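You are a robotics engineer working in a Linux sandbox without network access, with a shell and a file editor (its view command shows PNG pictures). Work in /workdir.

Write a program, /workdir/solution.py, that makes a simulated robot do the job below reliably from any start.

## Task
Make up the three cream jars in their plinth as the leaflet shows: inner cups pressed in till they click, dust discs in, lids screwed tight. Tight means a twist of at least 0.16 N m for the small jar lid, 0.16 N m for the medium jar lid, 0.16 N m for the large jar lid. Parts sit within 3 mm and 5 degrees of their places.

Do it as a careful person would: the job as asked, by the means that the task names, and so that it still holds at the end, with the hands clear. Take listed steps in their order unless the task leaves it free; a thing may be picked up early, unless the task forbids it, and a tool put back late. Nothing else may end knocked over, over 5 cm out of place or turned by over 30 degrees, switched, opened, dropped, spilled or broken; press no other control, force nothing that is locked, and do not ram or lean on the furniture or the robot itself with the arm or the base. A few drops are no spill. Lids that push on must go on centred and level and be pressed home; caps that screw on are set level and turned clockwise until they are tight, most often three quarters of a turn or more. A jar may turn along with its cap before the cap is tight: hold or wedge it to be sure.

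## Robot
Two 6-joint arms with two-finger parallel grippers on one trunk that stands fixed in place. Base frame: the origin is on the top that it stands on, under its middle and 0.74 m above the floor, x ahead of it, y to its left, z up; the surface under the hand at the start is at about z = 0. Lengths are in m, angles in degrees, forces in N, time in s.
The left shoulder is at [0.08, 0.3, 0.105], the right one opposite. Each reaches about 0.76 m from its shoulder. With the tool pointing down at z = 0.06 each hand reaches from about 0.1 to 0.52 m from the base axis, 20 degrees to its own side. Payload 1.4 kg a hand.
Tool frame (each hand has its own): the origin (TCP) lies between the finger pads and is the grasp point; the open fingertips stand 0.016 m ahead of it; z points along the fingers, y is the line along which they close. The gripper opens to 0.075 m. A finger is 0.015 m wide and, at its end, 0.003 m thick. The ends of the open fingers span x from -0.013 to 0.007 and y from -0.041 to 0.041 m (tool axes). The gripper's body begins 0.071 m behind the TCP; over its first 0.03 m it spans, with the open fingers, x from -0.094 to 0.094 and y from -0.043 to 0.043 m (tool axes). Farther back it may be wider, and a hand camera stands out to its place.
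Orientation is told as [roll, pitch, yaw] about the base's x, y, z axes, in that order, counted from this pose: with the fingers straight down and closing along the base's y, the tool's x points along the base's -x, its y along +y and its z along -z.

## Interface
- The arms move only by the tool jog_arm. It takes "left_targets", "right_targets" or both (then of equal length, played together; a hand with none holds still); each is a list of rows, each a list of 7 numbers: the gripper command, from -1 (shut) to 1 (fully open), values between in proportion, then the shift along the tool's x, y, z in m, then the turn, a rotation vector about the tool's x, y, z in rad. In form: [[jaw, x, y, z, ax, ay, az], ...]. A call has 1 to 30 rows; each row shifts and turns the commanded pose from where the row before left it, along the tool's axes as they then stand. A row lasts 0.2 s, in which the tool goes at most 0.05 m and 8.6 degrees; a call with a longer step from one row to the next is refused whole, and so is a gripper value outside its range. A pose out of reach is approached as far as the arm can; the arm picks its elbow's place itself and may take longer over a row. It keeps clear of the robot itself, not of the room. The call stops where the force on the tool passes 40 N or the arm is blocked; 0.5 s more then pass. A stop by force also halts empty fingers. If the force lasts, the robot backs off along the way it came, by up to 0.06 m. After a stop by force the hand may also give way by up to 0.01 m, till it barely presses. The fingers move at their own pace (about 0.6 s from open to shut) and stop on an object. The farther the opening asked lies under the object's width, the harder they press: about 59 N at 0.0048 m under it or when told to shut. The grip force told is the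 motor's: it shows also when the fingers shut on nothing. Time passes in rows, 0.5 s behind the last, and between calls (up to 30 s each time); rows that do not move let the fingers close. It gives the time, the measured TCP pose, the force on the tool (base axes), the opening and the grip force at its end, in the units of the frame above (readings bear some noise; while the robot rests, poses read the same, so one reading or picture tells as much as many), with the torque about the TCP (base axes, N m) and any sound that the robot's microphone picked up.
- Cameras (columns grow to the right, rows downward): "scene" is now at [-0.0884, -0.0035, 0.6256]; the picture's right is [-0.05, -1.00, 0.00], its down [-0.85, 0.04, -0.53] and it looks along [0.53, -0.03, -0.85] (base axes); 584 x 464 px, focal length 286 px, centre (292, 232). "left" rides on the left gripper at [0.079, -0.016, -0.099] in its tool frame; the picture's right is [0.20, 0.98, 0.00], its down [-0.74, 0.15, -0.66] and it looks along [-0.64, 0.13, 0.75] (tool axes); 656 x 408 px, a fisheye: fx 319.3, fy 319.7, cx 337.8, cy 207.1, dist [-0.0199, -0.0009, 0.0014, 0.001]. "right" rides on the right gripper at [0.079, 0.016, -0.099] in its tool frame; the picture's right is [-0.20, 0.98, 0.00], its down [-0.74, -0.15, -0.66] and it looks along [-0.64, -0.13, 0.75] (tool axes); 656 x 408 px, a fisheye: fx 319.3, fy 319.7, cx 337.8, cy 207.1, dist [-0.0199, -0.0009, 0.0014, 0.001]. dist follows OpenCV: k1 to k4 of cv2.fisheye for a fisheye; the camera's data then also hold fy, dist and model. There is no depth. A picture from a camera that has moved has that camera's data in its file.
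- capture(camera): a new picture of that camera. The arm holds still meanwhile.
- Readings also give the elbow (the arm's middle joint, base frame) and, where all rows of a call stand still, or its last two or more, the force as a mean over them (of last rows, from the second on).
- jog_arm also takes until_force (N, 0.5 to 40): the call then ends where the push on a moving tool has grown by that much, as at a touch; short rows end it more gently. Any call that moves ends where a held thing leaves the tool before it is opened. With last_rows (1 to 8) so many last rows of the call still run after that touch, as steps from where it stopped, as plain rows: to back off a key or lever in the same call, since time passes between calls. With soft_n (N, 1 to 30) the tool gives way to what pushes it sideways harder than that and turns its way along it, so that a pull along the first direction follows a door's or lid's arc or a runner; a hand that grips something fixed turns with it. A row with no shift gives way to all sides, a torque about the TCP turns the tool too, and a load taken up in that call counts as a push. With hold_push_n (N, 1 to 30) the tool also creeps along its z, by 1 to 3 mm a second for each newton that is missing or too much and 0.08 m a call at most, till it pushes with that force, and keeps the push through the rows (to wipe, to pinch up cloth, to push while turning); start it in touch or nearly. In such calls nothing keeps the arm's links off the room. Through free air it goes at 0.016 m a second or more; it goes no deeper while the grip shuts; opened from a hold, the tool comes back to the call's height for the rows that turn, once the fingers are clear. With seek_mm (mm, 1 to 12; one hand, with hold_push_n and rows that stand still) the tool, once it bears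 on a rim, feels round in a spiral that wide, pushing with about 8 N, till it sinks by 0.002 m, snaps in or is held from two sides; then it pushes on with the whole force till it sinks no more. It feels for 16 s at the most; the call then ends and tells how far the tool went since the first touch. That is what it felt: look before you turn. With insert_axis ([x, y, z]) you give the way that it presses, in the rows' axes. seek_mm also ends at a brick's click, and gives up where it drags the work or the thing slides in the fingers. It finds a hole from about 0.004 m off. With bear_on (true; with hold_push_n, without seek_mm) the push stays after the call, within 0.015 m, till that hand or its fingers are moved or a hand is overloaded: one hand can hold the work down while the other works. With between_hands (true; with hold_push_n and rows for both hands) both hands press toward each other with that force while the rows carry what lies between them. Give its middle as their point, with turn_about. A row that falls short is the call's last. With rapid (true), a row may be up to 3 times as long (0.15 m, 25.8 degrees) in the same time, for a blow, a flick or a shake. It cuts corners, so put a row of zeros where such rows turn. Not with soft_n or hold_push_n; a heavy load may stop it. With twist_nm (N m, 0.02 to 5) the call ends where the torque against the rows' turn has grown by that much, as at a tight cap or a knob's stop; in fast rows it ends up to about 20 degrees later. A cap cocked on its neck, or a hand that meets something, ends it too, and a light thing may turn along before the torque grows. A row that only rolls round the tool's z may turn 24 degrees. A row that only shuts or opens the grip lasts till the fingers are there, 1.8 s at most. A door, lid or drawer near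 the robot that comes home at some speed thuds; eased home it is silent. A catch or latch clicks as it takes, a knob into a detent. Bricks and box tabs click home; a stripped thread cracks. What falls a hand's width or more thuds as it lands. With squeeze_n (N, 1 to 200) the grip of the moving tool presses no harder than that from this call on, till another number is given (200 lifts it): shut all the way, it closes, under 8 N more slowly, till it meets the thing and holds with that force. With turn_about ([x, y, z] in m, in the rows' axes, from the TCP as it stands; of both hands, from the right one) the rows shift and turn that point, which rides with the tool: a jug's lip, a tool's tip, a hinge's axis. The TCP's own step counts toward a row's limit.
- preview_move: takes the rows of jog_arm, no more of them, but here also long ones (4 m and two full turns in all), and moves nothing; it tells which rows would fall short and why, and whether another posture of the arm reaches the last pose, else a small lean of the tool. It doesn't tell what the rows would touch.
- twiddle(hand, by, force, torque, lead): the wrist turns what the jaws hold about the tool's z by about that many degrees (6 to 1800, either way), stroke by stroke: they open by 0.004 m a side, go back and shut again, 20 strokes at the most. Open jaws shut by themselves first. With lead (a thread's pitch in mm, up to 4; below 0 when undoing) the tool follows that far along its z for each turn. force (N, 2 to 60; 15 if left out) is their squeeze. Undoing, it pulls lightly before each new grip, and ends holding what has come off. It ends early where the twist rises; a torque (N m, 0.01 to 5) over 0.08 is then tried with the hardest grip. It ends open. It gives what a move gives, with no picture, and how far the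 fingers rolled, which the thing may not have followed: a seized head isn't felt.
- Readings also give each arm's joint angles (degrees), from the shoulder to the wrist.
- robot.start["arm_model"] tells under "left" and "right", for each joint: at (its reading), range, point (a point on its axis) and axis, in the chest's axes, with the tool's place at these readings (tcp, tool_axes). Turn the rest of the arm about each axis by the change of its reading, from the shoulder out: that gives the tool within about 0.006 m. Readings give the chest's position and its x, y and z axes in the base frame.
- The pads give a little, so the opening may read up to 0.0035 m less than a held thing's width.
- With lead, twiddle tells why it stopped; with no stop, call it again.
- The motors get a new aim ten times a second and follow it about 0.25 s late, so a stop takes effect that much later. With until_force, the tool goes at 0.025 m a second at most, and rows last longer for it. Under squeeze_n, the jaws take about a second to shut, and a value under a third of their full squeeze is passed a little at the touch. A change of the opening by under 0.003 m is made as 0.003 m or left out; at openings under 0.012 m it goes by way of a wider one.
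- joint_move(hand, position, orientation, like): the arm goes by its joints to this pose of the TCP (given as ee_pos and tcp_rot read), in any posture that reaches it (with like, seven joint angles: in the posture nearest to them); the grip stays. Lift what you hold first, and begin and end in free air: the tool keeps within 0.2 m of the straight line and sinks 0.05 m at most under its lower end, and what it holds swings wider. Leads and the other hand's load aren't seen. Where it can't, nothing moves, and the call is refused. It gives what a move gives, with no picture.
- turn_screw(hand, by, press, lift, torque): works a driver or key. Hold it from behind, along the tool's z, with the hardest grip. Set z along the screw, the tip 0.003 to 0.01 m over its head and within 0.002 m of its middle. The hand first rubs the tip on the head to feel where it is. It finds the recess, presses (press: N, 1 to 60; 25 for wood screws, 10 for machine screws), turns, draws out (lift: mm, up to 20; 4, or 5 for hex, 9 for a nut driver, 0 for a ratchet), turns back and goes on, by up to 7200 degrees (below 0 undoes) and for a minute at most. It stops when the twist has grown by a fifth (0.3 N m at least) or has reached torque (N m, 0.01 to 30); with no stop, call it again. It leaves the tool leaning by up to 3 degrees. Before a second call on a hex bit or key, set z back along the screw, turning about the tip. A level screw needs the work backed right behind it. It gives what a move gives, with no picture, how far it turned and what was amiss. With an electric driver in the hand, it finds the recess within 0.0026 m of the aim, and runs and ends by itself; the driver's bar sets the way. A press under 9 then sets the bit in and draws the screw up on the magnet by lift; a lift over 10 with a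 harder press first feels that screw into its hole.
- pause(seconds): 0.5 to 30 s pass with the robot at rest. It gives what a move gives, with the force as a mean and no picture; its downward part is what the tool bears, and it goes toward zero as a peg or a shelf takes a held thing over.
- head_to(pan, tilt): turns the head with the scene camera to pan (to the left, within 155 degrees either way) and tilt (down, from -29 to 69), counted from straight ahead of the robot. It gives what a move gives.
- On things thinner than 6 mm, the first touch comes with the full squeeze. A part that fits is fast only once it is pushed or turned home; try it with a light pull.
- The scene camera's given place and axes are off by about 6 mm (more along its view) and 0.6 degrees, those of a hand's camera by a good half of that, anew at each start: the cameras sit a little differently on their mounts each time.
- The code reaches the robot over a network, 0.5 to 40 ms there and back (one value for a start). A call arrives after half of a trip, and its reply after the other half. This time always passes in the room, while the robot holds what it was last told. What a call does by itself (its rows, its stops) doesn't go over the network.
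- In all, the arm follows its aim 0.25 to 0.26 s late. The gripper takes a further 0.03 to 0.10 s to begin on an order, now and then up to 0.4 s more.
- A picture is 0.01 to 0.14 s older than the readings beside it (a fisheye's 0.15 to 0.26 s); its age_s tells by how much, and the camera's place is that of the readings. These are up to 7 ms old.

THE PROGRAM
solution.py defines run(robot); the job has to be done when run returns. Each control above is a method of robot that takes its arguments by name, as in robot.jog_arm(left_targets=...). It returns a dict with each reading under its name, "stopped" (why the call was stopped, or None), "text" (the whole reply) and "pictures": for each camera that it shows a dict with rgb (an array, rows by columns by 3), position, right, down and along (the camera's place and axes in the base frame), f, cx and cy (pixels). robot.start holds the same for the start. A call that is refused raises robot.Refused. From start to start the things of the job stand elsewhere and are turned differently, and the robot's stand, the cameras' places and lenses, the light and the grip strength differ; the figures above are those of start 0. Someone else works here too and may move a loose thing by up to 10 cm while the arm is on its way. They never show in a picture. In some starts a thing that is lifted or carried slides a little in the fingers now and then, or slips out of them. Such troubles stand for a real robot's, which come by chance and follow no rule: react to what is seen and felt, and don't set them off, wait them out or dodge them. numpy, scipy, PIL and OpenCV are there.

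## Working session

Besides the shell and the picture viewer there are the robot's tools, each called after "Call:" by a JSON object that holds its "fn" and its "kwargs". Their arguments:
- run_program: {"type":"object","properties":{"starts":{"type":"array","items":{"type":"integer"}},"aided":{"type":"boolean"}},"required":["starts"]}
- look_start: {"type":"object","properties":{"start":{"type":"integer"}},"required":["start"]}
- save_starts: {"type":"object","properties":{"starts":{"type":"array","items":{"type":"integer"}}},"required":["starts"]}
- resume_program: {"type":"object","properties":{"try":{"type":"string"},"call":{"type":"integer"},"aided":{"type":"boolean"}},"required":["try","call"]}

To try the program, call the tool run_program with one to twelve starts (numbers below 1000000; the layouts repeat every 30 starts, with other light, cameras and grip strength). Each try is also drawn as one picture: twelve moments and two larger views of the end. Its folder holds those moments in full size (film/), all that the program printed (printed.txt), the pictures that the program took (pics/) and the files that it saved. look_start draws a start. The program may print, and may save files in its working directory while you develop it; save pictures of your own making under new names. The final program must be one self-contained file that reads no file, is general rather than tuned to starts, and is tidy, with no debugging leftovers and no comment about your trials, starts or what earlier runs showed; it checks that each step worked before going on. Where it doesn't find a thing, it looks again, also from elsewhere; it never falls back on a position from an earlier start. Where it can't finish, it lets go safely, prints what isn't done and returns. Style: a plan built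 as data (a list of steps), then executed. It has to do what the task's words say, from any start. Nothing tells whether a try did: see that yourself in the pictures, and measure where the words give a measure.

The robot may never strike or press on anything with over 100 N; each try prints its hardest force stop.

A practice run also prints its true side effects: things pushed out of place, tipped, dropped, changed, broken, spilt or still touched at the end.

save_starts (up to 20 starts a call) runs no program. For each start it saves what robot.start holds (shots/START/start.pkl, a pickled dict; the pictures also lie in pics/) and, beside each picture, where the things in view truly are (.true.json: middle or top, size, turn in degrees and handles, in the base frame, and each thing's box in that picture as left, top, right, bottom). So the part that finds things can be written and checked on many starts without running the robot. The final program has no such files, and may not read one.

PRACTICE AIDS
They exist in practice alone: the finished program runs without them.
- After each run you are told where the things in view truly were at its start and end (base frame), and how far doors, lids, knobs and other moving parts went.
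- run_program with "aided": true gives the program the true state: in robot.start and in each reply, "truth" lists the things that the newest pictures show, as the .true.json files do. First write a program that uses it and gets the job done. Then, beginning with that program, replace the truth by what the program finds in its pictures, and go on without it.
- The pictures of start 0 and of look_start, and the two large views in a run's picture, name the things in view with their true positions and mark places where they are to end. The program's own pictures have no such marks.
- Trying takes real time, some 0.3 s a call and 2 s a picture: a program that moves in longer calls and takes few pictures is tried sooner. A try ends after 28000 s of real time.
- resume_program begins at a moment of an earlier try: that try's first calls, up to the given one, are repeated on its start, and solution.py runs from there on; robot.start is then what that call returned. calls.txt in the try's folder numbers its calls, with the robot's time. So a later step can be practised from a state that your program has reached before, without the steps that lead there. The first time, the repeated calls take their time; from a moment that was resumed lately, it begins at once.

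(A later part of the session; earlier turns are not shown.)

Call:
{"fn": "run_program", "kwargs": {"starts": [2,24,28,1,4,8,9,11,13,14,15,16], "aided": true}}

```text
start 2: the program ran to its end; ended at 1139 s after 914 calls; force stops 0; side effects: none; picture: runs/026_start2/film.png
truly, at the start (base frame, m): small outer jar middle [0.253, 0.264, 0.027], turned -1.0 degrees; small dust disc middle [0.143, -0.015, 0.008], turned 36.0 degrees; medium outer jar middle [0.453, 0.136, 0.03], turned -178.0 degrees; medium dust disc middle [0.449, -0.109, 0.016], turned 62.0 degrees; large outer jar middle [0.372, 0.316, 0.031], turned -61.0 degrees; large dust disc middle [0.361, -0.209, 0.016], turned -79.0 degrees; small inner cup middle [0.265, 0.12, 0.025], turned 69.0 degrees; small jar lid middle [0.196, -0.239, 0.018], turned 101.0 degrees; medium inner cup middle [0.251, -0.067, 0.028], turned 113.0 degrees; medium jar lid middle [0.521, -0.367, 0.013], turned -100.0 degrees; large inner cup middle [0.231, -0.139, 0.029], turned 103.0 degrees; large jar lid middle [0.387, -0.419, 0.013], turned 90.0 degrees; teal t-shirt middle [0.447, 0.518, 0.044], its own corners (two of the hem, then the upper outer ends) [[0.353, 0.509, 0.004], [0.457, 0.537, 0.002], [0.366, 0.389, 0.012], [0.378, 0.577, 0.001]], the middle of its top edge [0.557, 0.485, 0.004], 12% lying open; jar plinth middle [0.343, -0.005, 0.02], turned -90.0 degrees; kit board middle [0.345, -0.005, 0.004], turned -90.0 degrees; cream jar leaflet middle [0.603, -0.034, 0.133], turned -89.0 degrees
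truly, at the end (base frame, m): small outer jar middle [0.348, 0.079, 0.041], turned -1.0 degrees; medium outer jar middle [0.348, 0.003, 0.044], turned 179.0 degrees; medium dust disc middle [0.348, 0.003, 0.069], turned 108.0 degrees; large outer jar middle [0.348, -0.081, 0.045], turned 179.0 degrees; large dust disc middle [0.348, -0.081, 0.072], turned -139.0 degrees; small jar lid middle [0.348, 0.079, 0.064], turned 79.0 degrees; medium inner cup middle [0.348, 0.003, 0.047], turned -148.0 degrees; medium jar lid middle [0.348, 0.003, 0.069], turned -152.0 degrees; large inner cup middle [0.348, -0.081, 0.049], turned 114.0 degrees; large jar lid middle [0.348, -0.081, 0.072], turned 69.0 degrees; teal t-shirt middle [0.447, 0.518, 0.044], its own corners (two of the hem, then the upper outer ends) [[0.353, 0.509, 0.004], [0.457, 0.537, 0.002], [0.366, 0.389, 0.012], [0.378, 0.577, 0.001]], the middle of its top edge [0.557, 0.485, 0.004], 12% lying open
All three jars are made up.
calls 914 time 1139 real 1515

start 24: the program ran to its end; ended at 1210 s after 981 calls; force stops 0; side effects: none; picture: runs/026_start24/film.png
truly, at the start (base frame, m): small outer jar middle [0.076, 0.098, 0.019], turned 117.0 degrees; small dust disc middle [0.097, -0.169, 0.008], turned -29.0 degrees; medium outer jar middle [0.311, 0.135, 0.03], turned -35.0 degrees; medium dust disc middle [0.281, -0.243, 0.016], turned 0.0 degrees; large outer jar middle [0.262, 0.226, 0.031], turned -159.0 degrees; large dust disc middle [0.407, 0.095, 0.016], turned -36.0 degrees; small inner cup middle [0.18, 0.02, 0.025], turned -83.0 degrees; small jar lid middle [0.177, -0.345, 0.021], turned 140.0 degrees; medium inner cup middle [0.09, -0.013, 0.02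], turned -112.0 degrees; medium jar lid middle [0.362, -0.349, 0.021], turned -46.0 degrees; large inner cup middle [0.179, -0.247, 0.029], turned 76.0 degrees; large jar lid middle [0.48, -0.347, 0.013], turned -78.0 degrees; teal t-shirt middle [0.397, 0.468, 0.044], its own corners (two of the hem, then the upper outer ends) [[0.303, 0.459, 0.004], [0.407, 0.487, 0.002], [0.316, 0.339, 0.012], [0.328, 0.527, 0.001]], the middle of its top edge [0.507, 0.435, 0.004], 12% lying open; jar plinth middle [0.293, -0.055, 0.02], turned -90.0 degrees; kit board middle [0.295, -0.055, 0.004], turned -90.0 degrees; cream jar leaflet middle [0.563, -0.036, 0.133], turned -90.0 degrees
truly, at the end (base frame, m): small outer jar middle [0.298, 0.029, 0.041], turned 90.0 degrees; small dust disc middle [0.298, 0.029, 0.064], turned -180.0 degrees; medium outer jar middle [0.298, -0.047, 0.044], turned -90.0 degrees; large outer jar middle [0.297, -0.131, 0.045], turned 180.0 degrees; large dust disc middle [0.297, -0.131, 0.072], turned -141.0 degrees; small inner cup middle [0.298, 0.029, 0.045], turned -52.0 degrees; small jar lid middle [0.298, 0.029, 0.064], turned 180.0 degrees; medium inner cup middle [0.298, -0.047, 0.047], turned 42.0 degrees; medium jar lid middle [0.298, -0.047, 0.069], turned -75.0 degrees; large inner cup middle [0.297, -0.131, 0.049], turned 125.0 degrees; large jar lid middle [0.297, -0.131, 0.072], turned -118.0 degrees; teal t-shirt middle [0.397, 0.468, 0.044], its own corners (two of the hem, then the upper outer ends) [[0.303, 0.459, 0.004], [0.407, 0.487, 0.002], [0.316, 0.339, 0.012], [0.328, 0.527, 0.001]], the middle of its top edge [0.507, 0.435, 0.004], 12% lying open
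All three jars are made up.
calls 981 time 1210 real 1621

start 28: the program ran to its end; ended at 1271 s after 1045 calls; force stops 0; side effects: none; picture: runs/026_start28/film.png
truly, at the start (base frame, m): small outer jar middle [0.183, 0.25, 0.023], turned 129.0 degrees; small dust disc middle [0.255, -0.078, 0.016], turned -34.0 degrees; medium outer jar middle [0.408, 0.246, 0.03], turned 79.0 degrees; medium dust disc middle [0.465, -0.099, 0.016], turned -178.0 degrees; large outer jar middle [0.303, 0.294, 0.031], turned 165.0 degrees; large dust disc middle [0.461, -0.001, 0.016], turned 31.0 degrees; small inner cup middle [0.243, 0.151, 0.025], turned -59.0 degrees; small jar lid middle [0.261, -0.3, 0.018], turned -107.0 degrees; medium inner cup middle [0.147, -0.101, 0.02], turned 60.0 degrees; medium jar lid middle [0.526, -0.233, 0.013], turned -162.0 degrees; large inner cup middle [0.119, 0.036, 0.021], turned 75.0 degrees; large jar lid middle [0.4, -0.356, 0.013], turned -140.0 degrees; jar plinth middle [0.343, 0.045, 0.02], turned -90.0 degrees; kit board middle [0.345, 0.045, 0.004], turned -90.0 degrees; cream jar leaflet middle [0.615, 0.11, 0.133], turned -90.0 degrees; teal t-shirt middle [0.447, 0.568, 0.044], its own corners (two of the hem, then the upper outer ends) [[0.353, 0.559, 0.004], [0.457, 0.587, 0.002], [0.366, 0.439, 0.012], [0.378, 0.627, 0.001]], the middle of its top edge [0.557, 0.535, 0.004], 12% lying open
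truly, at the end (base frame, m): small outer jar middle [0.348, 0.129, 0.041], turned 90.0 degrees; medium outer jar middle [0.348, 0.053, 0.044], turned 90.0 degrees; large outer jar middle [0.348, -0.031, 0.045], turned 180.0 degrees; large dust disc middle [0.348, -0.031, 0.072], turned 42.0 degrees; small jar lid middle [0.348, 0.129, 0.064], turned -121.0 degrees; medium jar lid middle [0.348, 0.053, 0.069], turned -172.0 degrees; large inner cup middle [0.348, -0.031, 0.049], turned 86.0 degrees; large jar lid middle [0.348, -0.031, 0.072], turned -160.0 degrees; teal t-shirt middle [0.447, 0.568, 0.044], its own corners (two of the hem, then the upper outer ends) [[0.353, 0.559, 0.004], [0.457, 0.587, 0.002], [0.366, 0.439, 0.012], [0.378, 0.627, 0.001]], the middle of its top edge [0.557, 0.535, 0.004], 12% lying open
press the large inner cup home: it has not clicked home
press the large inner cup home: it has not clicked home
put on the medium jar lid: the fingers met something on the way down
All three jars are made up.
calls 1045 time 1271 real 1714

start 1: the program ran to its end; ended at 1413 s after 1144 calls; force stops 0; side effects: none; picture: runs/026_start1/film.png
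truly, at the start (base frame, m): small outer jar middle [0.373, 0.349, 0.027], turned 10.0 degrees; small dust disc middle [0.235, -0.171, 0.016], turned 68.0 degrees; medium outer jar middle [0.453, 0.059, 0.03], turned 111.0 degrees; medium dust disc middle [0.331, -0.143, 0.016], turned 0.0 degrees; large outer jar middle [0.22, 0.341, 0.031], turned -80.0 degrees; large dust disc middle [0.442, -0.082, 0.016], turned -6.0 degrees; small inner cup middle [0.207, 0.122, 0.025], turned 144.0 degrees; small jar lid middle [0.197, -0.265, 0.019], turned 118.0 degrees; medium inner cup middle [0.088, -0.021, 0.02], turned 122.0 degrees; medium jar lid middle [0.336, -0.264, 0.021], turned 165.0 degrees; large inner cup middle [0.247, 0.035, 0.029], turned -105.0 degrees; large jar lid middle [0.458, -0.264, 0.021], turned 149.0 degrees; jar plinth middle [0.343, 0.045, 0.02], turned -90.0 degrees; cream jar leaflet middle [0.599, 0.107, 0.133], turned -89.0 degrees; kit board middle [0.345, 0.045, 0.004], turned -90.0 degrees; teal t-shirt middle [0.447, 0.568, 0.044], its own corners (two of the hem, then the upper outer ends) [[0.353, 0.559, 0.004], [0.457, 0.587, 0.002], [0.366, 0.439, 0.012], [0.378, 0.627, 0.001]], the middle of its top edge [0.557, 0.535, 0.004], 12% lying open
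truly, at the end (base frame, m): small outer jar middle [0.348, 0.129, 0.041], turned -1.0 degrees; medium outer jar middle [0.348, 0.053, 0.044], turned 180.0 degrees; large outer jar middle [0.348, -0.031, 0.045], turned 90.0 degrees; large dust disc middle [0.347, -0.031, 0.072], turned -20.0 degrees; small jar lid middle [0.348, 0.129, 0.064], turned 112.0 degrees; medium jar lid middle [0.348, 0.053, 0.069], turned 138.0 degrees; large inner cup middle [0.348, -0.031, 0.049], turned 124.0 degrees; large jar lid middle [0.348, -0.031, 0.072], turned 108.0 degrees; teal t-shirt middle [0.447, 0.568, 0.044], its own corners (two of the hem, then the upper outer ends) [[0.353, 0.559, 0.004], [0.457, 0.587, 0.002], [0.366, 0.439, 0.012], [0.378, 0.627, 0.001]], the middle of its top edge [0.557, 0.535, 0.004], 12% lying open
put on the small jar lid: it slipped out of the fingers
All three jars are made up.
calls 1144 time 1413 real 1831

start 4: the program ran to its end; ended at 1211 s after 964 calls; force stops 0; side effects: none; picture: runs/026_start4/film.png
truly, at the start (base frame, m): small outer jar middle [0.209, 0.188, 0.027], turned -79.0 degrees; small dust disc middle [0.232, -0.126, 0.016], turned -91.0 degrees; medium outer jar middle [0.455, 0.138, 0.03], turned 173.0 degrees; medium dust disc middle [0.443, -0.146, 0.016], turned 92.0 degrees; large outer jar middle [0.354, 0.23, 0.031], turned 62.0 degrees; large dust disc middle [0.467, -0.27, 0.016], turned -77.0 degrees; small inner cup middle [0.218, 0.091, 0.025], turned -62.0 degrees; small jar lid middle [0.192, -0.329, 0.018], turned -112.0 degrees; medium inner cup middle [0.19, -0.01, 0.024], turned 103.0 degrees; medium jar lid middle [0.348, -0.398, 0.019], turned 93.0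 degrees; large inner cup middle [0.118, -0.116, 0.021], turned -118.0 degrees; large jar lid middle [0.429, -0.406, 0.018], turned -51.0 degrees; teal t-shirt middle [0.447, 0.468, 0.044], its own corners (two of the hem, then the upper outer ends) [[0.353, 0.459, 0.004], [0.457, 0.487, 0.002], [0.366, 0.339, 0.012], [0.378, 0.527, 0.001]], the middle of its top edge [0.557, 0.435, 0.004], 12% lying open; jar plinth middle [0.343, -0.055, 0.02], turned -90.0 degrees; kit board middle [0.345, -0.055, 0.004], turned -90.0 degrees; cream jar leaflet middle [0.62, 0.052, 0.133], turned -89.0 degrees
truly, at the end (base frame, m): small outer jar middle [0.348, 0.029, 0.041], turned -90.0 degrees; medium outer jar middle [0.348, -0.047, 0.044], turned 89.0 degrees; medium dust disc middle [0.348, -0.047, 0.069], turned 31.0 degrees; large outer jar middle [0.347, -0.131, 0.045], turned -90.0 degrees; large dust disc middle [0.347, -0.131, 0.072], turned 30.0 degrees; small jar lid middle [0.348, 0.029, 0.064], turned -82.0 degrees; medium inner cup middle [0.348, -0.047, 0.047], turned 136.0 degrees; medium jar lid middle [0.348, -0.047, 0.069], turned 83.0 degrees; large inner cup middle [0.347, -0.131, 0.049], turned -118.0 degrees; large jar lid middle [0.347, -0.131, 0.072], turned -81.0 degrees; teal t-shirt middle [0.447, 0.468, 0.044], its own corners (two of the hem, then the upper outer ends) [[0.353, 0.459, 0.004], [0.457, 0.487, 0.002], [0.366, 0.339, 0.012], [0.378, 0.527, 0.001]], the middle of its top edge [0.557, 0.435, 0.004], 12% lying open
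All three jars are made up.
calls 964 time 1211 real 1669

start 8: the program ran to its end; ended at 1144 s after 912 calls; force stops 0; side effects: none; picture: runs/026_start8/film.png
truly, at the start (base frame, m): small outer jar middle [0.161, 0.203, 0.027], turned 76.0 degrees; small dust disc middle [0.042, -0.095, 0.008], turned 150.0 degrees; medium outer jar middle [0.314, 0.194, 0.03], turned 145.0 degrees; medium dust disc middle [0.281, -0.193, 0.016], turned 0.0 degrees; large outer jar middle [0.332, 0.287, 0.031], turned 133.0 degrees; large dust disc middle [0.391, -0.143, 0.016], turned 134.0 degrees; small inner cup middle [0.213, 0.122, 0.025], turned -164.0 degrees; small jar lid middle [0.147, -0.254, 0.019], turned 54.0 degrees; medium inner cup middle [0.163, -0.009, 0.028], turned -135.0 degrees; medium jar lid middle [0.394, -0.243, 0.021], turned 13.0 degrees; large inner cup middle [0.138, -0.085, 0.025], turned -70.0 degrees; large jar lid middle [0.406, -0.336, 0.021], turned 45.0 degrees; teal t-shirt middle [0.397, 0.518, 0.044], its own corners (two of the hem, then the upper outer ends) [[0.303, 0.509, 0.004], [0.407, 0.537, 0.002], [0.316, 0.389, 0.012], [0.328, 0.577, 0.001]], the middle of its top edge [0.507, 0.485, 0.004], 12% lying open; cream jar leaflet middle [0.56, -0.014, 0.133], turned -89.0 degrees; jar plinth middle [0.293, -0.005, 0.02], turned -90.0 degrees; kit board middle [0.295, -0.005, 0.004], turned -90.0 degrees
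truly, at the end (base frame, m): small outer jar middle [0.298, 0.079, 0.041], turned 89.0 degrees; medium outer jar middle [0.298, 0.003, 0.044], turned 89.0 degrees; medium dust disc middle [0.298, 0.003, 0.069], turned 58.0 degrees; large outer jar middle [0.298, -0.081, 0.045], turned 89.0 degrees; large dust disc middle [0.298, -0.081, 0.072], turned -144.0 degrees; small jar lid middle [0.298, 0.079, 0.064], turned 164.0 degrees; medium inner cup middle [0.298, 0.003, 0.047], turned -168.0 degrees; medium jar lid middle [0.298, 0.003, 0.069], turned -10.0 degrees; large inner cup middle [0.298, -0.081, 0.049], turned -101.0 degrees; large jar lid middle [0.298, -0.081, 0.072], turned 14.0 degrees; teal t-shirt middle [0.397, 0.518, 0.044], its own corners (two of the hem, then the upper outer ends) [[0.303, 0.509, 0.004], [0.407, 0.537, 0.002], [0.316, 0.389, 0.012], [0.328, 0.577, 0.001]], the middle of its top edge [0.507, 0.485, 0.004], 12% lying open
All three jars are made up.
calls 912 time 1144 real 1599

start 9: the program ran to its end; ended at 1137 s after 929 calls; force stops 0; side effects: none; picture: runs/026_start9/film.png
truly, at the start (base frame, m): small outer jar middle [0.362, 0.247, 0.027], turned -7.0 degrees; small dust disc middle [0.15, -0.148, 0.008], turned 4.0 degrees; medium outer jar middle [0.438, -0.032, 0.03], turned 111.0 degrees; medium dust disc middle [0.435, -0.16, 0.016], turned -167.0 degrees; large outer jar middle [0.275, 0.287, 0.03], turned -36.0 degrees; large dust disc middle [0.424, -0.234, 0.016], turned 27.0 degrees; small inner cup middle [0.251, 0.011, 0.025], turned -149.0 degrees; small jar lid middle [0.269, -0.4, 0.018], turned 165.0 degrees; medium inner cup middle [0.072, -0.146, 0.02], turned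 126.0 degrees; medium jar lid middle [0.32, -0.311, 0.021], turned -84.0 degrees; large inner cup middle [0.169, -0.008, 0.021], turned -106.0 degrees; large jar lid middle [0.35, -0.407, 0.018], turned -81.0 degrees; teal t-shirt middle [0.447, 0.468, 0.044], its own corners (two of the hem, then the upper outer ends) [[0.353, 0.459, 0.004], [0.457, 0.487, 0.002], [0.366, 0.339, 0.012], [0.378, 0.527, 0.001]], the middle of its top edge [0.557, 0.435, 0.004], 12% lying open; jar plinth middle [0.343, -0.055, 0.02], turned -90.0 degrees; kit board middle [0.345, -0.055, 0.004], turned -90.0 degrees; cream jar leaflet middle [0.615, -0.082, 0.133], turned -91.0 degrees
truly, at the end (base frame, m): small outer jar middle [0.348, 0.029, 0.041], turned 0.0 degrees; medium outer jar middle [0.348, -0.047, 0.044], turned -1.0 degrees; medium dust disc middle [0.348, -0.047, 0.069], turned -139.0 degrees; large outer jar middle [0.348, -0.131, 0.045], turned -91.0 degrees; large dust disc middle [0.348, -0.131, 0.072], turned 27.0 degrees; small jar lid middle [0.348, 0.029, 0.064], turned -150.0 degrees; medium inner cup middle [0.348, -0.047, 0.047], turned 156.0 degrees; medium jar lid middle [0.348, -0.047, 0.069], turned -124.0 degrees; large inner cup middle [0.348, -0.131, 0.049], turned -157.0 degrees; large jar lid middle [0.348, -0.131, 0.072], turned -102.0 degrees; teal t-shirt middle [0.447, 0.468, 0.044], its own corners (two of the hem, then the upper outer ends) [[0.353, 0.459, 0.004], [0.457, 0.487, 0.002], [0.366, 0.339, 0.012], [0.378, 0.527, 0.001]], the middle of its top edge [0.557, 0.435, 0.004], 12% lying open
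put in the medium outer jar: it slipped out of the fingers
All three jars are made up.
calls 929 time 1137 real 1517

start 11: the program ran to its end; ended at 1213 s after 974 calls; force stops 0; side effects: none; picture: runs/026_start11/film.png
truly, at the start (base frame, m): small outer jar middle [0.234, 0.33, 0.027], turned -144.0 degrees; small dust disc middle [0.239, -0.113, 0.016], turned -80.0 degrees; medium outer jar middle [0.45, 0.258, 0.03], turned -39.0 degrees; medium dust disc middle [0.468, -0.119, 0.016], turned 165.0 degrees; large outer jar middle [0.348, 0.303, 0.031], turned 81.0 degrees; large dust disc middle [0.359, -0.129, 0.016], turned 125.0 degrees; small inner cup middle [0.256, 0.194, 0.025], turned -28.0 degrees; small jar lid middle [0.193, -0.238, 0.018], turned -37.0 degrees; medium inner cup middle [0.245, 0.079, 0.028], turned 84.0 degrees; medium jar lid middle [0.434, -0.364, 0.013], turned -59.0 degrees; large inner cup middle [0.217, -0.011, 0.029], turned -19.0 degrees; large jar lid middle [0.483, -0.243, 0.021], turned 120.0 degrees; jar plinth middle [0.343, 0.045, 0.02], turned -90.0 degrees; kit board middle [0.345, 0.045, 0.004], turned -90.0 degrees; teal t-shirt middle [0.447, 0.568, 0.044], its own corners (two of the hem, then the upper outer ends) [[0.353, 0.559, 0.004], [0.457, 0.587, 0.002], [0.366, 0.439, 0.012], [0.378, 0.627, 0.001]], the middle of its top edge [0.557, 0.535, 0.004], 12% lying open; cream jar leaflet middle [0.613, 0.082, 0.133], turned -90.0 degrees
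truly, at the end (base frame, m): small outer jar middle [0.348, 0.129, 0.041], turned 179.0 degrees; medium outer jar middle [0.349, 0.053, 0.044], turned -90.0 degrees; large outer jar middle [0.348, -0.031, 0.045], turned -91.0 degrees; large dust disc middle [0.347, -0.031, 0.072], turned 141.0 degrees; small jar lid middle [0.348, 0.129, 0.064], turned -35.0 degrees; medium jar lid middle [0.349, 0.053, 0.069], turned -89.0 degrees; large inner cup middle [0.348, -0.031, 0.049], turned 72.0 degrees; large jar lid middle [0.348, -0.031, 0.072], turned 80.0 degrees; teal t-shirt middle [0.447, 0.568, 0.044], its own corners (two of the hem, then the upper outer ends) [[0.353, 0.559, 0.004], [0.457, 0.587, 0.002], [0.366, 0.439, 0.012], [0.378, 0.627, 0.001]], the middle of its top edge [0.557, 0.535, 0.004], 12% lying open
All three jars are made up.
calls 974 time 1213 real 1632

start 13: the program ran to its end; ended at 1062 s after 897 calls; force stops 0; side effects: none; picture: runs/026_start13/film.png
truly, at the start (base frame, m): small outer jar middle [0.212, 0.164, 0.027], turned 155.0 degrees; small dust disc middle [0.211, -0.149, 0.016], turned -100.0 degrees; medium outer jar middle [0.307, 0.195, 0.03], turned 176.0 degrees; medium dust disc middle [0.39, -0.206, 0.016], turned 19.0 degrees; large outer jar middle [0.256, 0.312, 0.031], turned 148.0 degrees; large dust disc middle [0.384, 0.097, 0.016], turned -86.0 degrees; small inner cup middle [0.162, 0.102, 0.025], turned -155.0 degrees; small jar lid middle [0.195, -0.232, 0.021], turned -160.0 degrees; medium inner cup middle [0.06, -0.12, 0.02], turned -121.0 degrees; medium jar lid middle [0.285, -0.281, 0.021], turned -90.0 degrees; large inner cup middle [0.146, -0.073, 0.027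], turned 29.0 degrees; large jar lid middle [0.394, -0.338, 0.021], turned 75.0 degrees; teal t-shirt middle [0.397, 0.518, 0.044], its own corners (two of the hem, then the upper outer ends) [[0.303, 0.509, 0.004], [0.407, 0.537, 0.002], [0.316, 0.389, 0.012], [0.328, 0.577, 0.001]], the middle of its top edge [0.507, 0.485, 0.004], 12% lying open; jar plinth middle [0.293, -0.005, 0.02], turned -90.0 degrees; cream jar leaflet middle [0.555, -0.005, 0.133], turned -90.0 degrees; kit board middle [0.295, -0.005, 0.004], turned -90.0 degrees
truly, at the end (base frame, m): small outer jar middle [0.298, 0.079, 0.041], turned 179.0 degrees; medium outer jar middle [0.298, 0.003, 0.044], turned 89.0 degrees; medium dust disc middle [0.298, 0.003, 0.069], turned 60.0 degrees; large outer jar middle [0.384, 0.281, 0.031], turned 140.0 degrees; large dust disc middle [0.384, 0.097, 0.016], turned -86.0 degrees; small jar lid middle [0.298, 0.079, 0.064], turned 177.0 degrees; medium inner cup middle [0.298, 0.003, 0.047], turned 79.0 degrees; medium jar lid middle [0.298, 0.003, 0.069], turned -131.0 degrees; large inner cup middle [0.145, -0.072, 0.027], turned 30.0 degrees; large jar lid middle [0.394, -0.338, 0.021], turned 75.0 degrees; teal t-shirt middle [0.397, 0.518, 0.044], its own corners (two of the hem, then the upper outer ends) [[0.303, 0.509, 0.004], [0.407, 0.537, 0.002], [0.316, 0.389, 0.012], [0.328, 0.577, 0.001]], the middle of its top edge [0.507, 0.485, 0.004], 12% lying open
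put in the large outer jar: there is no free place to put it down
put in the large outer jar: there is no free place to put it down
put in the large outer jar: there is no free place to put it down
put in the large outer jar: there is no free place to put it down
put in the large outer jar: there is no free place to put it down
put in the large outer jar: there is no free place to put it down
Not done: put in the large outer jar; put in the large inner cup; press the large inner cup home; put in the large dust disc; put on the large jar lid; screw the large jar lid tight
calls 897 time 1062 real 1368

start 14: the program ran to its end; ended at 1198 s after 931 calls; force stops 0; side effects: none; picture: runs/026_start14/film.png
truly, at the start (base frame, m): small outer jar middle [0.215, 0.369, 0.027], turned -70.0 degrees; small dust disc middle [0.235, 0.064, 0.016], turned 150.0 degrees; medium outer jar middle [0.437, 0.364, 0.03], turned 113.0 degrees; medium dust disc middle [0.454, 0.14, 0.016], turned -174.0 degrees; large outer jar middle [0.264, 0.459, 0.031], turned 139.0 degrees; large dust disc middle [0.393, -0.063, 0.016], turned 177.0 degrees; small inner cup middle [0.219, 0.239, 0.025], turned 33.0 degrees; small jar lid middle [0.234, -0.181, 0.021], turned -76.0 degrees; medium inner cup middle [0.137, 0.071, 0.02], turned 61.0 degrees; medium jar lid middle [0.322, -0.119, 0.021], turned -172.0 degrees; large inner cup middle [0.145, -0.096, 0.021], turned 157.0 degrees; large jar lid middle [0.455, -0.143, 0.021], turned 37.0 degrees; jar plinth middle [0.343, 0.145, 0.02], turned -90.0 degrees; kit board middle [0.345, 0.145, 0.004], turned -90.0 degrees; cream jar leaflet middle [0.608, 0.169, 0.133], turned -89.0 degrees; teal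 t-shirt middle [0.447, 0.668, 0.044], its own corners (two of the hem, then the upper outer ends) [[0.353, 0.659, 0.004], [0.457, 0.687, 0.002], [0.366, 0.539, 0.012], [0.378, 0.727, 0.001]], the middle of its top edge [0.557, 0.635, 0.004], 12% lying open
truly, at the end (base frame, m): small outer jar middle [0.348, 0.229, 0.041], turned 179.0 degrees; medium outer jar middle [0.348, 0.153, 0.044], turned -1.0 degrees; large outer jar middle [0.348, 0.069, 0.045], turned 90.0 degrees; small jar lid middle [0.348, 0.229, 0.064], turned 141.0 degrees; medium jar lid middle [0.348, 0.153, 0.069], turned 46.0 degrees; large jar lid middle [0.348, 0.069, 0.072], turned 9.0 degrees; teal t-shirt middle [0.447, 0.668, 0.044], its own corners (two of the hem, then the upper outer ends) [[0.353, 0.659, 0.004], [0.457, 0.687, 0.002], [0.366, 0.539, 0.012], [0.378, 0.727, 0.001]], the middle of its top edge [0.557, 0.635, 0.004], 12% lying open; jar plinth middle [0.343, 0.145, 0.02], turned -90.0 degrees; kit board middle [0.345, 0.145, 0.004], turned -90.0 degrees
put on the small jar lid: it is never where it was seen
All three jars are made up.
calls 931 time 1198 real 1598

start 15: the program ran to its end; ended at 1194 s after 953 calls; force stops 0; side effects: none; picture: runs/026_start15/film.png
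truly, at the start (base frame, m): small outer jar middle [0.294, 0.326, 0.027], turned 151.0 degrees; small dust disc middle [0.212, -0.171, 0.016], turned -144.0 degrees; medium outer jar middle [0.459, 0.172, 0.03], turned 166.0 degrees; medium dust disc middle [0.352, -0.161, 0.016], turned 176.0 degrees; large outer jar middle [0.206, 0.214, 0.031], turned -129.0 degrees; large dust disc middle [0.444, 0.053, 0.016], turned 81.0 degrees; small inner cup middle [0.214, 0.122, 0.025], turned -94.0 degrees; small jar lid middle [0.198, -0.292, 0.017], turned 55.0 degrees; medium inner cup middle [0.185, 0.025, 0.022], turned 18.0 degrees; medium jar lid middle [0.53, -0.256, 0.013], turned -98.0 degrees; large inner cup middle [0.099, -0.034, 0.021], turned -156.0 degrees; large jar lid middle [0.408, -0.328, 0.013], turned 67.0 degrees; jar plinth middle [0.343, 0.045, 0.02], turned -90.0 degrees; kit board middle [0.345, 0.045, 0.004], turned -90.0 degrees; teal t-shirt middle [0.447, 0.568, 0.044], its own corners (two of the hem, then the upper outer ends) [[0.353, 0.559, 0.004], [0.457, 0.587, 0.002], [0.366, 0.439, 0.012], [0.378, 0.627, 0.001]], the middle of its top edge [0.557, 0.535, 0.004], 12% lying open; cream jar leaflet middle [0.618, 0.02, 0.133], turned -91.0 degrees
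truly, at the end (base frame, m): small outer jar middle [0.348, 0.129, 0.041], turned 89.0 degrees; medium outer jar middle [0.348, 0.053, 0.044], turned -90.0 degrees; large outer jar middle [0.348, -0.031, 0.045], turned 180.0 degrees; large dust disc middle [0.347, -0.031, 0.072], turned 20.0 degrees; small jar lid middle [0.348, 0.129, 0.064], turned 93.0 degrees; medium jar lid middle [0.348, 0.053, 0.069], turned -96.0 degrees; large inner cup middle [0.348, -0.031, 0.049], turned -65.0 degrees; large jar lid middle [0.348, -0.031, 0.072], turned 78.0 degrees; teal t-shirt middle [0.447, 0.568, 0.044], its own corners (two of the hem, then the upper outer ends) [[0.353, 0.559, 0.004], [0.457, 0.587, 0.002], [0.366, 0.439, 0.012], [0.378, 0.627, 0.001]], the middle of its top edge [0.557, 0.535, 0.004], 12% lying open
All three jars are made up.
calls 953 time 1194 real 1554

start 16: the program ran to its end; ended at 1367 s after 1198 calls; force stops 0; side effects: none; picture: runs/026_start16/film.png
truly, at the start (base frame, m): small outer jar middle [0.23, 0.195, 0.027], turned 131.0 degrees; small dust disc middle [0.264, -0.257, 0.016], turned 101.0 degrees; medium outer jar middle [0.44, -0.029, 0.03], turned -43.0 degrees; medium dust disc middle [0.45, -0.166, 0.016], turned 129.0 degrees; large outer jar middle [0.381, 0.274, 0.031], turned 64.0 degrees; large dust disc middle [0.437, -0.244, 0.016], turned 85.0 degrees; small inner cup middle [0.445, 0.199, 0.025], turned -177.0 degrees; small jar lid middle [0.233, -0.399, 0.018], turned -124.0 degrees; medium inner cup middle [0.186, -0.119, 0.023], turned 174.0 degrees; medium jar lid middle [0.357, -0.457, 0.013], turned 71.0 degrees; large inner cup middle [0.191, -0.244, 0.026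], turned -57.0 degrees; large jar lid middle [0.337, -0.339, 0.021], turned -35.0 degrees; teal t-shirt middle [0.447, 0.468, 0.044], its own corners (two of the hem, then the upper outer ends) [[0.353, 0.459, 0.004], [0.457, 0.487, 0.002], [0.366, 0.339, 0.012], [0.378, 0.527, 0.001]], the middle of its top edge [0.557, 0.435, 0.004], 12% lying open; jar plinth middle [0.343, -0.055, 0.02], turned -90.0 degrees; kit board middle [0.345, -0.055, 0.004], turned -90.0 degrees; cream jar leaflet middle [0.605, -0.055, 0.133], turned -90.0 degrees
truly, at the end (base frame, m): small outer jar middle [0.348, 0.029, 0.041], turned 180.0 degrees; medium outer jar middle [0.348, -0.047, 0.044], turned -91.0 degrees; medium dust disc middle [0.348, -0.047, 0.069], turned -143.0 degrees; large outer jar middle [0.348, -0.131, 0.045], turned -90.0 degrees; large dust disc middle [0.348, -0.13, 0.072], turned 169.0 degrees; small jar lid middle [0.348, 0.029, 0.064], turned -121.0 degrees; medium inner cup middle [0.348, -0.047, 0.047], turned -101.0 degrees; medium jar lid middle [0.348, -0.047, 0.069], turned 64.0 degrees; large inner cup middle [0.348, -0.131, 0.049], turned 63.0 degrees; large jar lid middle [0.348, -0.131, 0.072], turned -80.0 degrees; teal t-shirt middle [0.447, 0.468, 0.044], its own corners (two of the hem, then the upper outer ends) [[0.353, 0.459, 0.004], [0.457, 0.487, 0.002], [0.366, 0.339, 0.012], [0.378, 0.527, 0.001]], the middle of its top edge [0.557, 0.435, 0.004], 12% lying open
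All three jars are made up.
calls 1198 time 1367 real 1890
```

```bash
cd /workdir && grep -v "  plinth" runs/026_start13/log.txt | awk '/STEP put in the large outer jar/,/FAILED put in the large outer jar/' | cut -c1-230 | head -30; grep " overview" runs/026_start13/log.txt | head -1 | cut -c1-900
```

```text
53 87 STEP put in the large outer jar
53 87   choose large outer jar [265.2 312.5  28.4] t6 ['right'] ('left', 'pitch 0', 0.075)
58 102   survey ['sjar', 'ljar'] none []
58 102   choose large outer jar [262.  316.4  31.8] t1 ['right'] ('left', 'pitch 0', 0.075)
62 107   poise True large outer jar [261.7 316.8  32. ] t1 s0.73/93  TRUE [256. 312.  31.] t0 y148.0 [0.008, 0.054]
66 113   shut l p[261.8 316.7  44.5] ff26.1 q6 -29 room 13 F[-0.86, -0.07, 0.61] M-0.05 w57.7
70 116   grip True s0.83/103 [-0.2  0.2 36.3] [-0.  -0.3] w57.7
70 116   set_down TROUBLE there is no free place to put it down
71 118    ! jog_arm stopped in row 3 (left hand): the held thing left the tool; the commanded p [] {}
72 119   lose TROUBLE it slipped out of the fingers
72 119   travel TROUBLE it slipped out of the fingers
72 119   set_down TROUBLE it slipped out of the fingers
76 123   survey ['mjar', 'ljar'] none []
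76 123   choose large outer jar [263.3 314.2  31.2] t0 ['right'] ('left', 'pitch 0', 0.075)
79 128   survey ['sjar', 'ljar'] none []
79 128   choose large outer jar [262.9 314.1  31.8] t1 ['right'] ('left', 'pitch 0', 0.075)
83 130   poise True large outer jar [262.9 314.3  32.1] t0 s0.75/96  TRUE [257. 310.  31.] t0 y147.0 [0.008, 0.054]
89 138   shut l p[263.  315.   44.8] ff26.4 q6 -28 room 13 F[-0.71, -0.17, 0.16] M-0.05 w57.7
93 140   grip True s0.76/92 [-1.1  0.1 36.1] [-0.1  0.1] w57.7
93 140   set_down TROUBLE there is no free place to put it down
98 146   grip True s0.77/94 [-0.9  0.4 36.2] [-0.4 -0.3] w57.7
98 146   survey ['mjar', 'ldisc'] none []
109 160   released l p[388.9 286.7  95.2] ff0.0 q6 -31 room 18 F[-1.1, -0.1, -1.5] M0.03 w73.9
109 160   set down l p[388.9 286.7  95.2] ff0.0 q6 -31 room 18 F[-1.1, -0.1, -1.5] M0.03 w73.9
113 167   choose large outer jar [390.  284.1  30.6] t0 ['right'] ('left', 'pitch 0', 0.075)
117 175   survey ['mjar', 'ljar'] none []
117 175   choose large outer jar [388.  282.7  32.3] t1 ['right'] ('left', 'pitch 0', 0.075)
121 177   poise True large outer jar [387.8 283.   32.8] t1 s0.70/91  TRUE [382. 279.  31.] t0 y140.0 [0.008, 0.054]
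127 184   shut l p[388.3 282.7  47.7] ff25.9 q6 -31 room 27 F[-0.49, 0.42, 0.15] M-0.03 w58.0
131 187   grip True s0.79/96 [ 0.1  0.6 38.6] [-0.1 -0.7] w58.0
4 8  overview small outer jar [219.4 166.7  26.7] t1; medium outer jar [313.6 197.4  29.3] t2; large outer jar [265.2 312.5  28.4] t6; small inner cup [168.1 105.3  24.7] t1; medium inner cup [  59.8 -110.1   22.7] t15; large inner cup [148.2 -68.7  26.6] t17; small dust disc [ 214.1 -143.5   17. ] t7; medium dust disc [ 391.1 -200.7   16.8] t3; large dust disc [387.1  99.   17.1] t3; small jar lid [ 197.4 -225.7   25.3] t165; medium jar lid [ 286.  -273.5   24.5] t170; large jar lid [ 395.  -331.2   20.1] t2
```

```bash
cd /workdir && grep -v "  plinth" runs/026_start28/log.txt | awk '/STEP press the large inner cup home/,/DONE press the large inner cup/' | cut -c1-200; grep -v "  plinth" runs/026_start28/log.txt | awk '/STEP put on the medium jar lid/,/DONE put on the medium jar lid/' | cut -c1-220 | head -24
```

```text
263 318 STEP press the large inner cup home
266 320   jar s0.78/27 [-0.1 -0.3  0.2 -0.   0.  -0. ]
271 326   push 12 r p[341.4 -38.2  88.4] ff0.1 q6 48 room 17 F[2.39, 2.9, 8.65] M0.02 w40.8
272 328   push 18 r p[340.8 -38.2  87.4] ff0.1 q6 48 room 18 F[1.73, 3.02, 11.91] M-0.01 w40.8
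273 329   push 24 r p[340.9 -38.3  86.5] ff0.4 q6 48 room 19 F[0.81, 2.11, 16.43] M0.0 w40.8
274 330   push 28 r p[340.9 -38.5  85.9] ff0.1 q6 48 room 20 F[0.12, 1.74, 20.87] M0.0 w40.8
275 331   push 30 r p[341.  -38.9  85.4] ff0.5 q6 48 room 21 F[-0.68, 0.9, 24.45] M0.0 w40.8
276 332   push 30 r p[340.8 -38.9  84.9] ff1.0 q6 48 room 22 F[-1.57, 0.1, 26.08] M-0.03 w40.8
277 333   push 30 r p[340.4 -39.7  84.1] ff0.0 q6 48 room 22 F[-2.78, 0.18, 27.43] M0.03 w40.8
278 334   push 30 r p[340.2 -39.6  83. ] ff0.2 q6 48 room 22 F[-2.61, -0.02, 28.57] M0.02 w40.8
279 335   push 30 r p[340.1 -39.8  82. ] ff0.5 q6 48 room 22 F[-2.47, -0.47, 29.34] M0.01 w40.8
280 338   eased r p[340.8 -37.8  88.1] ff0.0 q6 48 room 19 F[-3.56, -2.35, 11.61] M-0.01 w40.8
288 344   seated cup [0.8 0.9] h0.8 t1.1 s0.86/94  TRUE [349. -32.  50.] t0 y88.0 [0.029, 0.071]
291 346   jar s0.81/28 [ 0.1 -0.6  0.1  0.  -0.  -0.1]
300 356   push 12 r p[341.  -38.   88.6] ff0.1 q6 49 room 16 F[1.94, 2.4, 7.91] M0.04 w41.7
301 357   push 18 r p[341.1 -38.2  87.7] ff0.1 q6 49 room 17 F[1.49, 2.14, 11.89] M0.06 w41.7
302 358   push 24 r p[340.7 -38.7  86.3] ff0.0 q6 49 room 19 F[1.13, 1.88, 17.0] M0.01 w41.7
303 359   push 28 r p[340.9 -38.9  85.7] ff0.1 q6 49 room 20 F[0.51, 1.5, 21.01] M0.01 w41.7
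304 360   push 30 r p[341.3 -39.   85.4] ff0.1 q6 49 room 20 F[-0.64, 0.87, 24.21] M0.01 w41.7
305 361   push 30 r p[341.1 -39.2  85. ] ff0.4 q6 49 room 21 F[-1.38, 0.38, 26.29] M0.03 w41.7
306 362   push 30 r p[340.3 -40.2  83.6] ff0.1 q6 49 room 21 F[-1.87, 0.0, 27.77] M-0.03 w41.7
307 364   push 30 r p[340.3 -40.3  83.3] ff0.8 q6 49 room 21 F[-1.97, -0.2, 28.99] M-0.02 w41.7
308 365   push 30 r p[340.2 -40.5  82.4] ff0.5 q6 49 room 21 F[-2.42, -0.18, 29.49] M-0.01 w41.7
309 368   eased r p[340.9 -38.4  88. ] ff0.2 q6 49 room 18 F[-3.28, -2.86, 11.43] M-0.01 w41.7
317 373   seated cup [1.1 1.1] h0.9 t1.0 s0.87/97  TRUE [349. -32.  50.] t0 y88.0 [0.029, 0.071]
324 389   jar s0.84/28 [ 0.2 -0.1  0.2  0.  -0.  -0.7]
335 400   push 12 r p[342.3 -35.5  88.1] ff0.2 q6 -99 room 19 F[2.28, 0.56, 6.91] M0.01 w40.8
336 402   push 18 r p[341.5 -35.1  86.9] ff0.9 q6 -99 room 19 F[1.8, -0.52, 11.54] M0.01 w40.8
337 403   push 24 r p[340.9 -34.1  85.9] ff1.0 q6 -99 room 19 F[1.52, -1.72, 16.67] M0.02 w40.8
338 404    ! jog_arm  ['heard: snap'] {'hold_push_n': 28}
338 404   push 28 r p[341.1 -33.9  85.3] ff0.4 q6 -99 room 19 F[0.71, -3.83, 20.88] M0.03 w40.8
339 407   eased r p[341.3 -33.8  87.7] ff0.6 q6 -99 room 19 F[-2.18, -3.66, 7.87] M0.04 w40.8
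347 413   seated cup [0.3 1. ] h0.6 t0.2 s0.88/96  TRUE [349. -30.  49.] t0 y86.0 [0.028, 0.07]
347 413 DONE press the large inner cup home real 513
814 944 STEP put on the medium jar lid
814 944   choose medium jar lid [ 527.2 -240.4    9.1] t1 ['left', 'right'] ('right', 'pitch 0', 0.068)
820 957   survey ['mlid'] none []
820 957   choose medium jar lid [ 521.9 -237.8   13.4] t1 ['left', 'right'] ('right', 'pitch 0', 0.068)
825 962   poise True medium jar lid [ 522.4 -238.6   14.5] t3 s0.86/80  TRUE [ 526. -233.   13.] t0 y-162.0 [0.0, 0.025]
830 966   unsettled [-5.4 -0.5 -2. ] 1.2
831 967    ! jog_arm stopped in row 2 (right hand): the force on the tool changed by as much as  ['right (row 2: joint 4 at its end (1 is at the shoulder); short by 0.003 m and 1.0 degrees)'] {'until_force': 10}
832 968    ! jog_arm stopped in row 2 (right hand): the force on the tool changed by as much as  [] {'until_force': 10}
834 970   take TROUBLE the fingers met something on the way down
836 971   choose medium jar lid [ 522.4 -238.6   14.5] t3 ['left', 'right'] ('right', 'pitch 0', 0.068)
840 976   survey ['mlid', 'llid'] none []
840 976   choose medium jar lid [ 523.8 -238.1   12.8] t1 ['left', 'right'] ('right', 'pitch 0', 0.068)
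845 981   poise True medium jar lid [ 524.2 -238.1   14.8] t0 s0.82/73  TRUE [ 526. -233.   13.] t0 y-162.0 [0.0, 0.025]
847 982    ! jog_arm  ['right (row 1: joint 4 at its end (1 is at the shoulder); short by 0.008 m and 2.0 degrees)'] {}
848 983    ! jog_arm  ['right (row 1: joint 4 at its end (1 is at the shoulder); short by 0.009 m and 0.0 degrees)'] {}
849 984    ! jog_arm  ['right (row 1: joint 4 at its end (1 is at the shoulder); short by 0.004 m and 1.0 degrees)'] {}
850 984   unsettled [ 2.4 -0.2  1.2] 0.3
851 986    ! jog_arm stopped in row 2 (right hand): the force on the tool changed by as much as  [] {'until_force': 10}
856 992   shut r p[ 526.7 -237.1   25.6] ff31.2 q6 -21 room 5 F[-3.19, -0.21, 0.27] M0.02 w48.3
860 995   grip True s0.69/51 [ 2.9  0.  22.9] [-0.6 -1. ] w48.3
863 1003    ! jog_arm  ['right (row 2: joint 4 at its end (1 is at the shoulder); short by 0.007 m and 3.0 degrees)'] {}
867 1006   grip True s0.56/43 [ 3.  -0.1 24.9] [-0.2 -0.3] w48.3
867 1006   jar s0.77/13 [-0.1  0.5  0.   0.   0.  -0.4]
871 1009   grip True s0.52/40 [ 3.2 -0.3 24.5] [-0.   0.3] w48.3
```

```bash
cd /workdir && grep -v "  plinth" runs/026_start14/log.txt | awk '/STEP put on the small jar lid/,/DONE put on the small jar lid/' | cut -c1-220 | head -40; python3 dev/stats.py 026 | cut -c1-220
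```

```text
583 640 STEP put on the small jar lid
583 640   choose small jar lid [ 233.8 -186.2   18.9] t0 ['left'] ('left', 'pitch 0', 0.06)
588 650   survey ['slid'] none []
588 650   choose small jar lid [ 232.8 -184.1   21.2] t1 ['left'] ('right', 'pitch 0', 0.06)
588 650   choose small jar lid [ 232.8 -184.1   21.2] t1 ['left'] ('right', 'pitch 0', 0.06)
594 665   survey ['slid', 'mlid'] none []
594 665   choose small jar lid [ 231.7 -184.8   23.1] t2 ['left'] ('left', 'pitch 0', 0.06)
594 665   choose small jar lid [ 231.7 -184.8   23.1] t2 ['left'] ('left', 'pitch 0', 0.06)
599 679   survey ['slid'] none []
599 679   choose small jar lid [ 233.7 -183.6   21.1] t1 ['left'] ('right', 'pitch 0', 0.06)
599 679   choose small jar lid [ 233.7 -183.6   21.1] t1 ['left'] ('right', 'pitch 0', 0.06)
604 692   survey ['slid', 'mlid'] none []
604 692   choose small jar lid [ 231.4 -184.6   23.2] t1 ['left'] ('left', 'pitch 0', 0.06)
604 692   choose small jar lid [ 231.4 -184.6   23.2] t1 ['left'] ('left', 'pitch 0', 0.06)
609 706   survey ['slid'] none []
609 706   choose small jar lid [ 233.7 -183.4   21.2] t2 ['left'] ('right', 'pitch 0', 0.06)
609 706   choose small jar lid [ 233.7 -183.4   21.2] t2 ['left'] ('right', 'pitch 0', 0.06)
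614 720   survey ['slid', 'mlid'] none []
614 720   choose small jar lid [ 231.8 -185.    22.8] t1 ['left'] ('left', 'pitch 0', 0.06)
614 720   choose small jar lid [ 231.8 -185.    22.8] t1 ['left'] ('left', 'pitch 0', 0.06)
619 734   survey ['slid'] none []
619 734   choose small jar lid [ 233.6 -183.5   22.4] t2 ['left'] ('right', 'pitch 0', 0.06)
619 734   choose small jar lid [ 233.6 -183.5   22.4] t2 ['left'] ('right', 'pitch 0', 0.06)
624 748   survey ['slid', 'mlid'] none []
624 748   choose small jar lid [ 233.8 -185.6   21.4] t1 ['left'] ('left', 'pitch 0', 0.06)
624 748   choose small jar lid [ 233.8 -185.6   21.4] t1 ['left'] ('left', 'pitch 0', 0.06)
629 761   survey ['slid'] none []
629 761   choose small jar lid [ 234.4 -182.8   22.3] t2 ['left'] ('right', 'pitch 0', 0.06)
629 761   choose small jar lid [ 234.4 -182.8   22.3] t2 ['left'] ('right', 'pitch 0', 0.06)
634 775   survey ['slid', 'mlid'] none []
634 775   choose small jar lid [ 232.9 -184.8   22.2] t1 ['left'] ('left', 'pitch 0', 0.06)
634 775   choose small jar lid [ 232.9 -184.8   22.2] t1 ['left'] ('left', 'pitch 0', 0.06)
639 787   survey ['slid', 'mlid'] none []
639 787   choose small jar lid [ 233.6 -184.3   21.4] t1 ['left'] ('left', 'pitch 0', 0.06)
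644 791   poise True small jar lid [ 232.  -185.3   22. ] t1 s0.90/81  TRUE [ 234. -181.   21.] t0 y-76.0 [0.008, 0.033]
649 797   shut l p[ 230.8 -185.4   34.7] ff33.9 q6 114 room 4 F[1.87, -3.56, 0.31] M-0.02 w40.7
652 799   grip True s0.76/54 [-1.3 -0.1 22.6] [0.7 0.5] w40.7
658 807   grip True s0.75/56 [-1.8  0.2 23.2] [1.  0.2] w40.5
658 807   jar s0.95/20 [-0.1 -0.  -0.  -0.   0.   0. ]
661 810   grip True s0.60/45 [-2.1  0.5 23.5] [ 1.1 -0.4] w40.5
lower jar {1: 28, 2: 6, 5: 1}
lower cup {1: 35}
lower disc {1: 32, 2: 2, 4: 1}
lower lid {1: 31, 2: 3, 3: 1}
seat jar none 0 of 35 | off,h,tilt min [ 0.2 -1.1  0. ] mean [ 0.8 -0.   0.6] max [1.9 2.5 1.2] support min 0.70
seat cup none 0 of 35 | off,h,tilt min [ 0.2 -0.6  0. ] mean [0.6 1.2 0.6] max [1.6 2.2 2.2] support min 0.79
seat cup* none 0 of 37 | off,h,tilt min [ 0.  -1.1  0.1] mean [0.6 0.4 0.5] max [1.6 1.2 1.7] support min 0.80
seat disc none 0 of 35 | off,h,tilt min [ 0.1 -2.7  0. ] mean [0.8 0.5 1.2] max [2.  2.4 3.1] support min 0.60
seat lid none 0 of 35 | off,h,tilt min [ 0.1 -1.1  0.2] mean [1.  2.5 0.9] max [2.2 4.5 1.7] support min 0.46
seat lid* none 0 of 35 | off,h,tilt min [ 0.1 -1.3  0.1] mean [0.5 0.2 0.4] max [1.7 1.7 0.9] support min 0.63
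clicks Counter({'24': 23, '28': 12})
{'DISALLOWED': 8, 'poise False': 5, 'set down': 43, 'unsettled': 44, 'heard: thud': 1, 'lose: it slipped out of the fingers': 3, 'travel: it slipped out of the fingers': 2, 'set_down: it slipped out of the fingers': 2, '
```

```bash
cd /workdir && grep -h "short by" runs/026_start*/log.txt | grep -v DISALL | sed -E 's/.*\((row [0-9]+): ([^;(]*).*short by ([0-9.]+) m.*/\2/' | sort | uniq -c | sort -rn | head; grep -c "short by" runs/026_start*/log.txt | tr '\n' ' '; grep -h -B2 -A1 POSTURE runs/026_start*/log.txt | cut -c1-220 | head -20; grep -h "short by" runs/026_start*/log.txt | grep -v DISALL | grep -E "short by 0.0[1-9]" | cut -c1-200 | head; grep -B3 -A8 "thud" runs/026_start*/log.txt | grep -v "  plinth" | cut -c1-220
```

```text
     12 joint 4 at its end 
      1 the arm would meet the robot's body
runs/026_start1/log.txt:0 runs/026_start11/log.txt:0 runs/026_start13/log.txt:9 runs/026_start14/log.txt:0 runs/026_start15/log.txt:0 runs/026_start16/log.txt:0 runs/026_start2/log.txt:7 runs/026_start24/log.txt:0 runs/026_start28/log.txt:5 runs/026_start4/log.txt:0 runs/026_start8/log.txt:0 runs/026_start9/log.txt:0 371 431    ! jog_arm  ["rightow 25 (row 25: the arm would meet the robot's body; short by 0.017 m and 5.0 degrees)"] {}
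runs/026_start1/log.txt-786 916   poise True small jar lid [ 189.7 -270.7   19.9] t18 s0.89/81  TRUE [ 196. -265.   18.] t18 y119.0 [-0.002, 0.039]
runs/026_start1/log.txt-789 921   shut r p[ 185.9 -270.7   30.2] ff31.6 q6 -35 room 5 F[0.67, 0.47, 1.32] M-0.03 w40.9
runs/026_start1/log.txt-793 924   grip True s0.70/52 [ 0.4 -0.1 22.9] [-1.  -0.4] w40.9
runs/026_start1/log.txt:795 928    ! jog_arm stopped in row 10 (right hand): the held thing left the tool; the commanded ['heard: thud'] {}
runs/026_start1/log.txt-796 929   lose TROUBLE it slipped out of the fingers
runs/026_start1/log.txt-796 929   travel TROUBLE it slipped out of the fingers
runs/026_start1/log.txt-796 929   set_down TROUBLE it slipped out of the fingers
runs/026_start1/log.txt-800 934   survey ['slid'] none []
runs/026_start1/log.txt-800 934   choose small jar lid [ 200.6 -119.6   29.8] t92 ['left'] ('right', 'pitch 52', 0.06)
runs/026_start1/log.txt-803 937   survey ['slid'] none []
```

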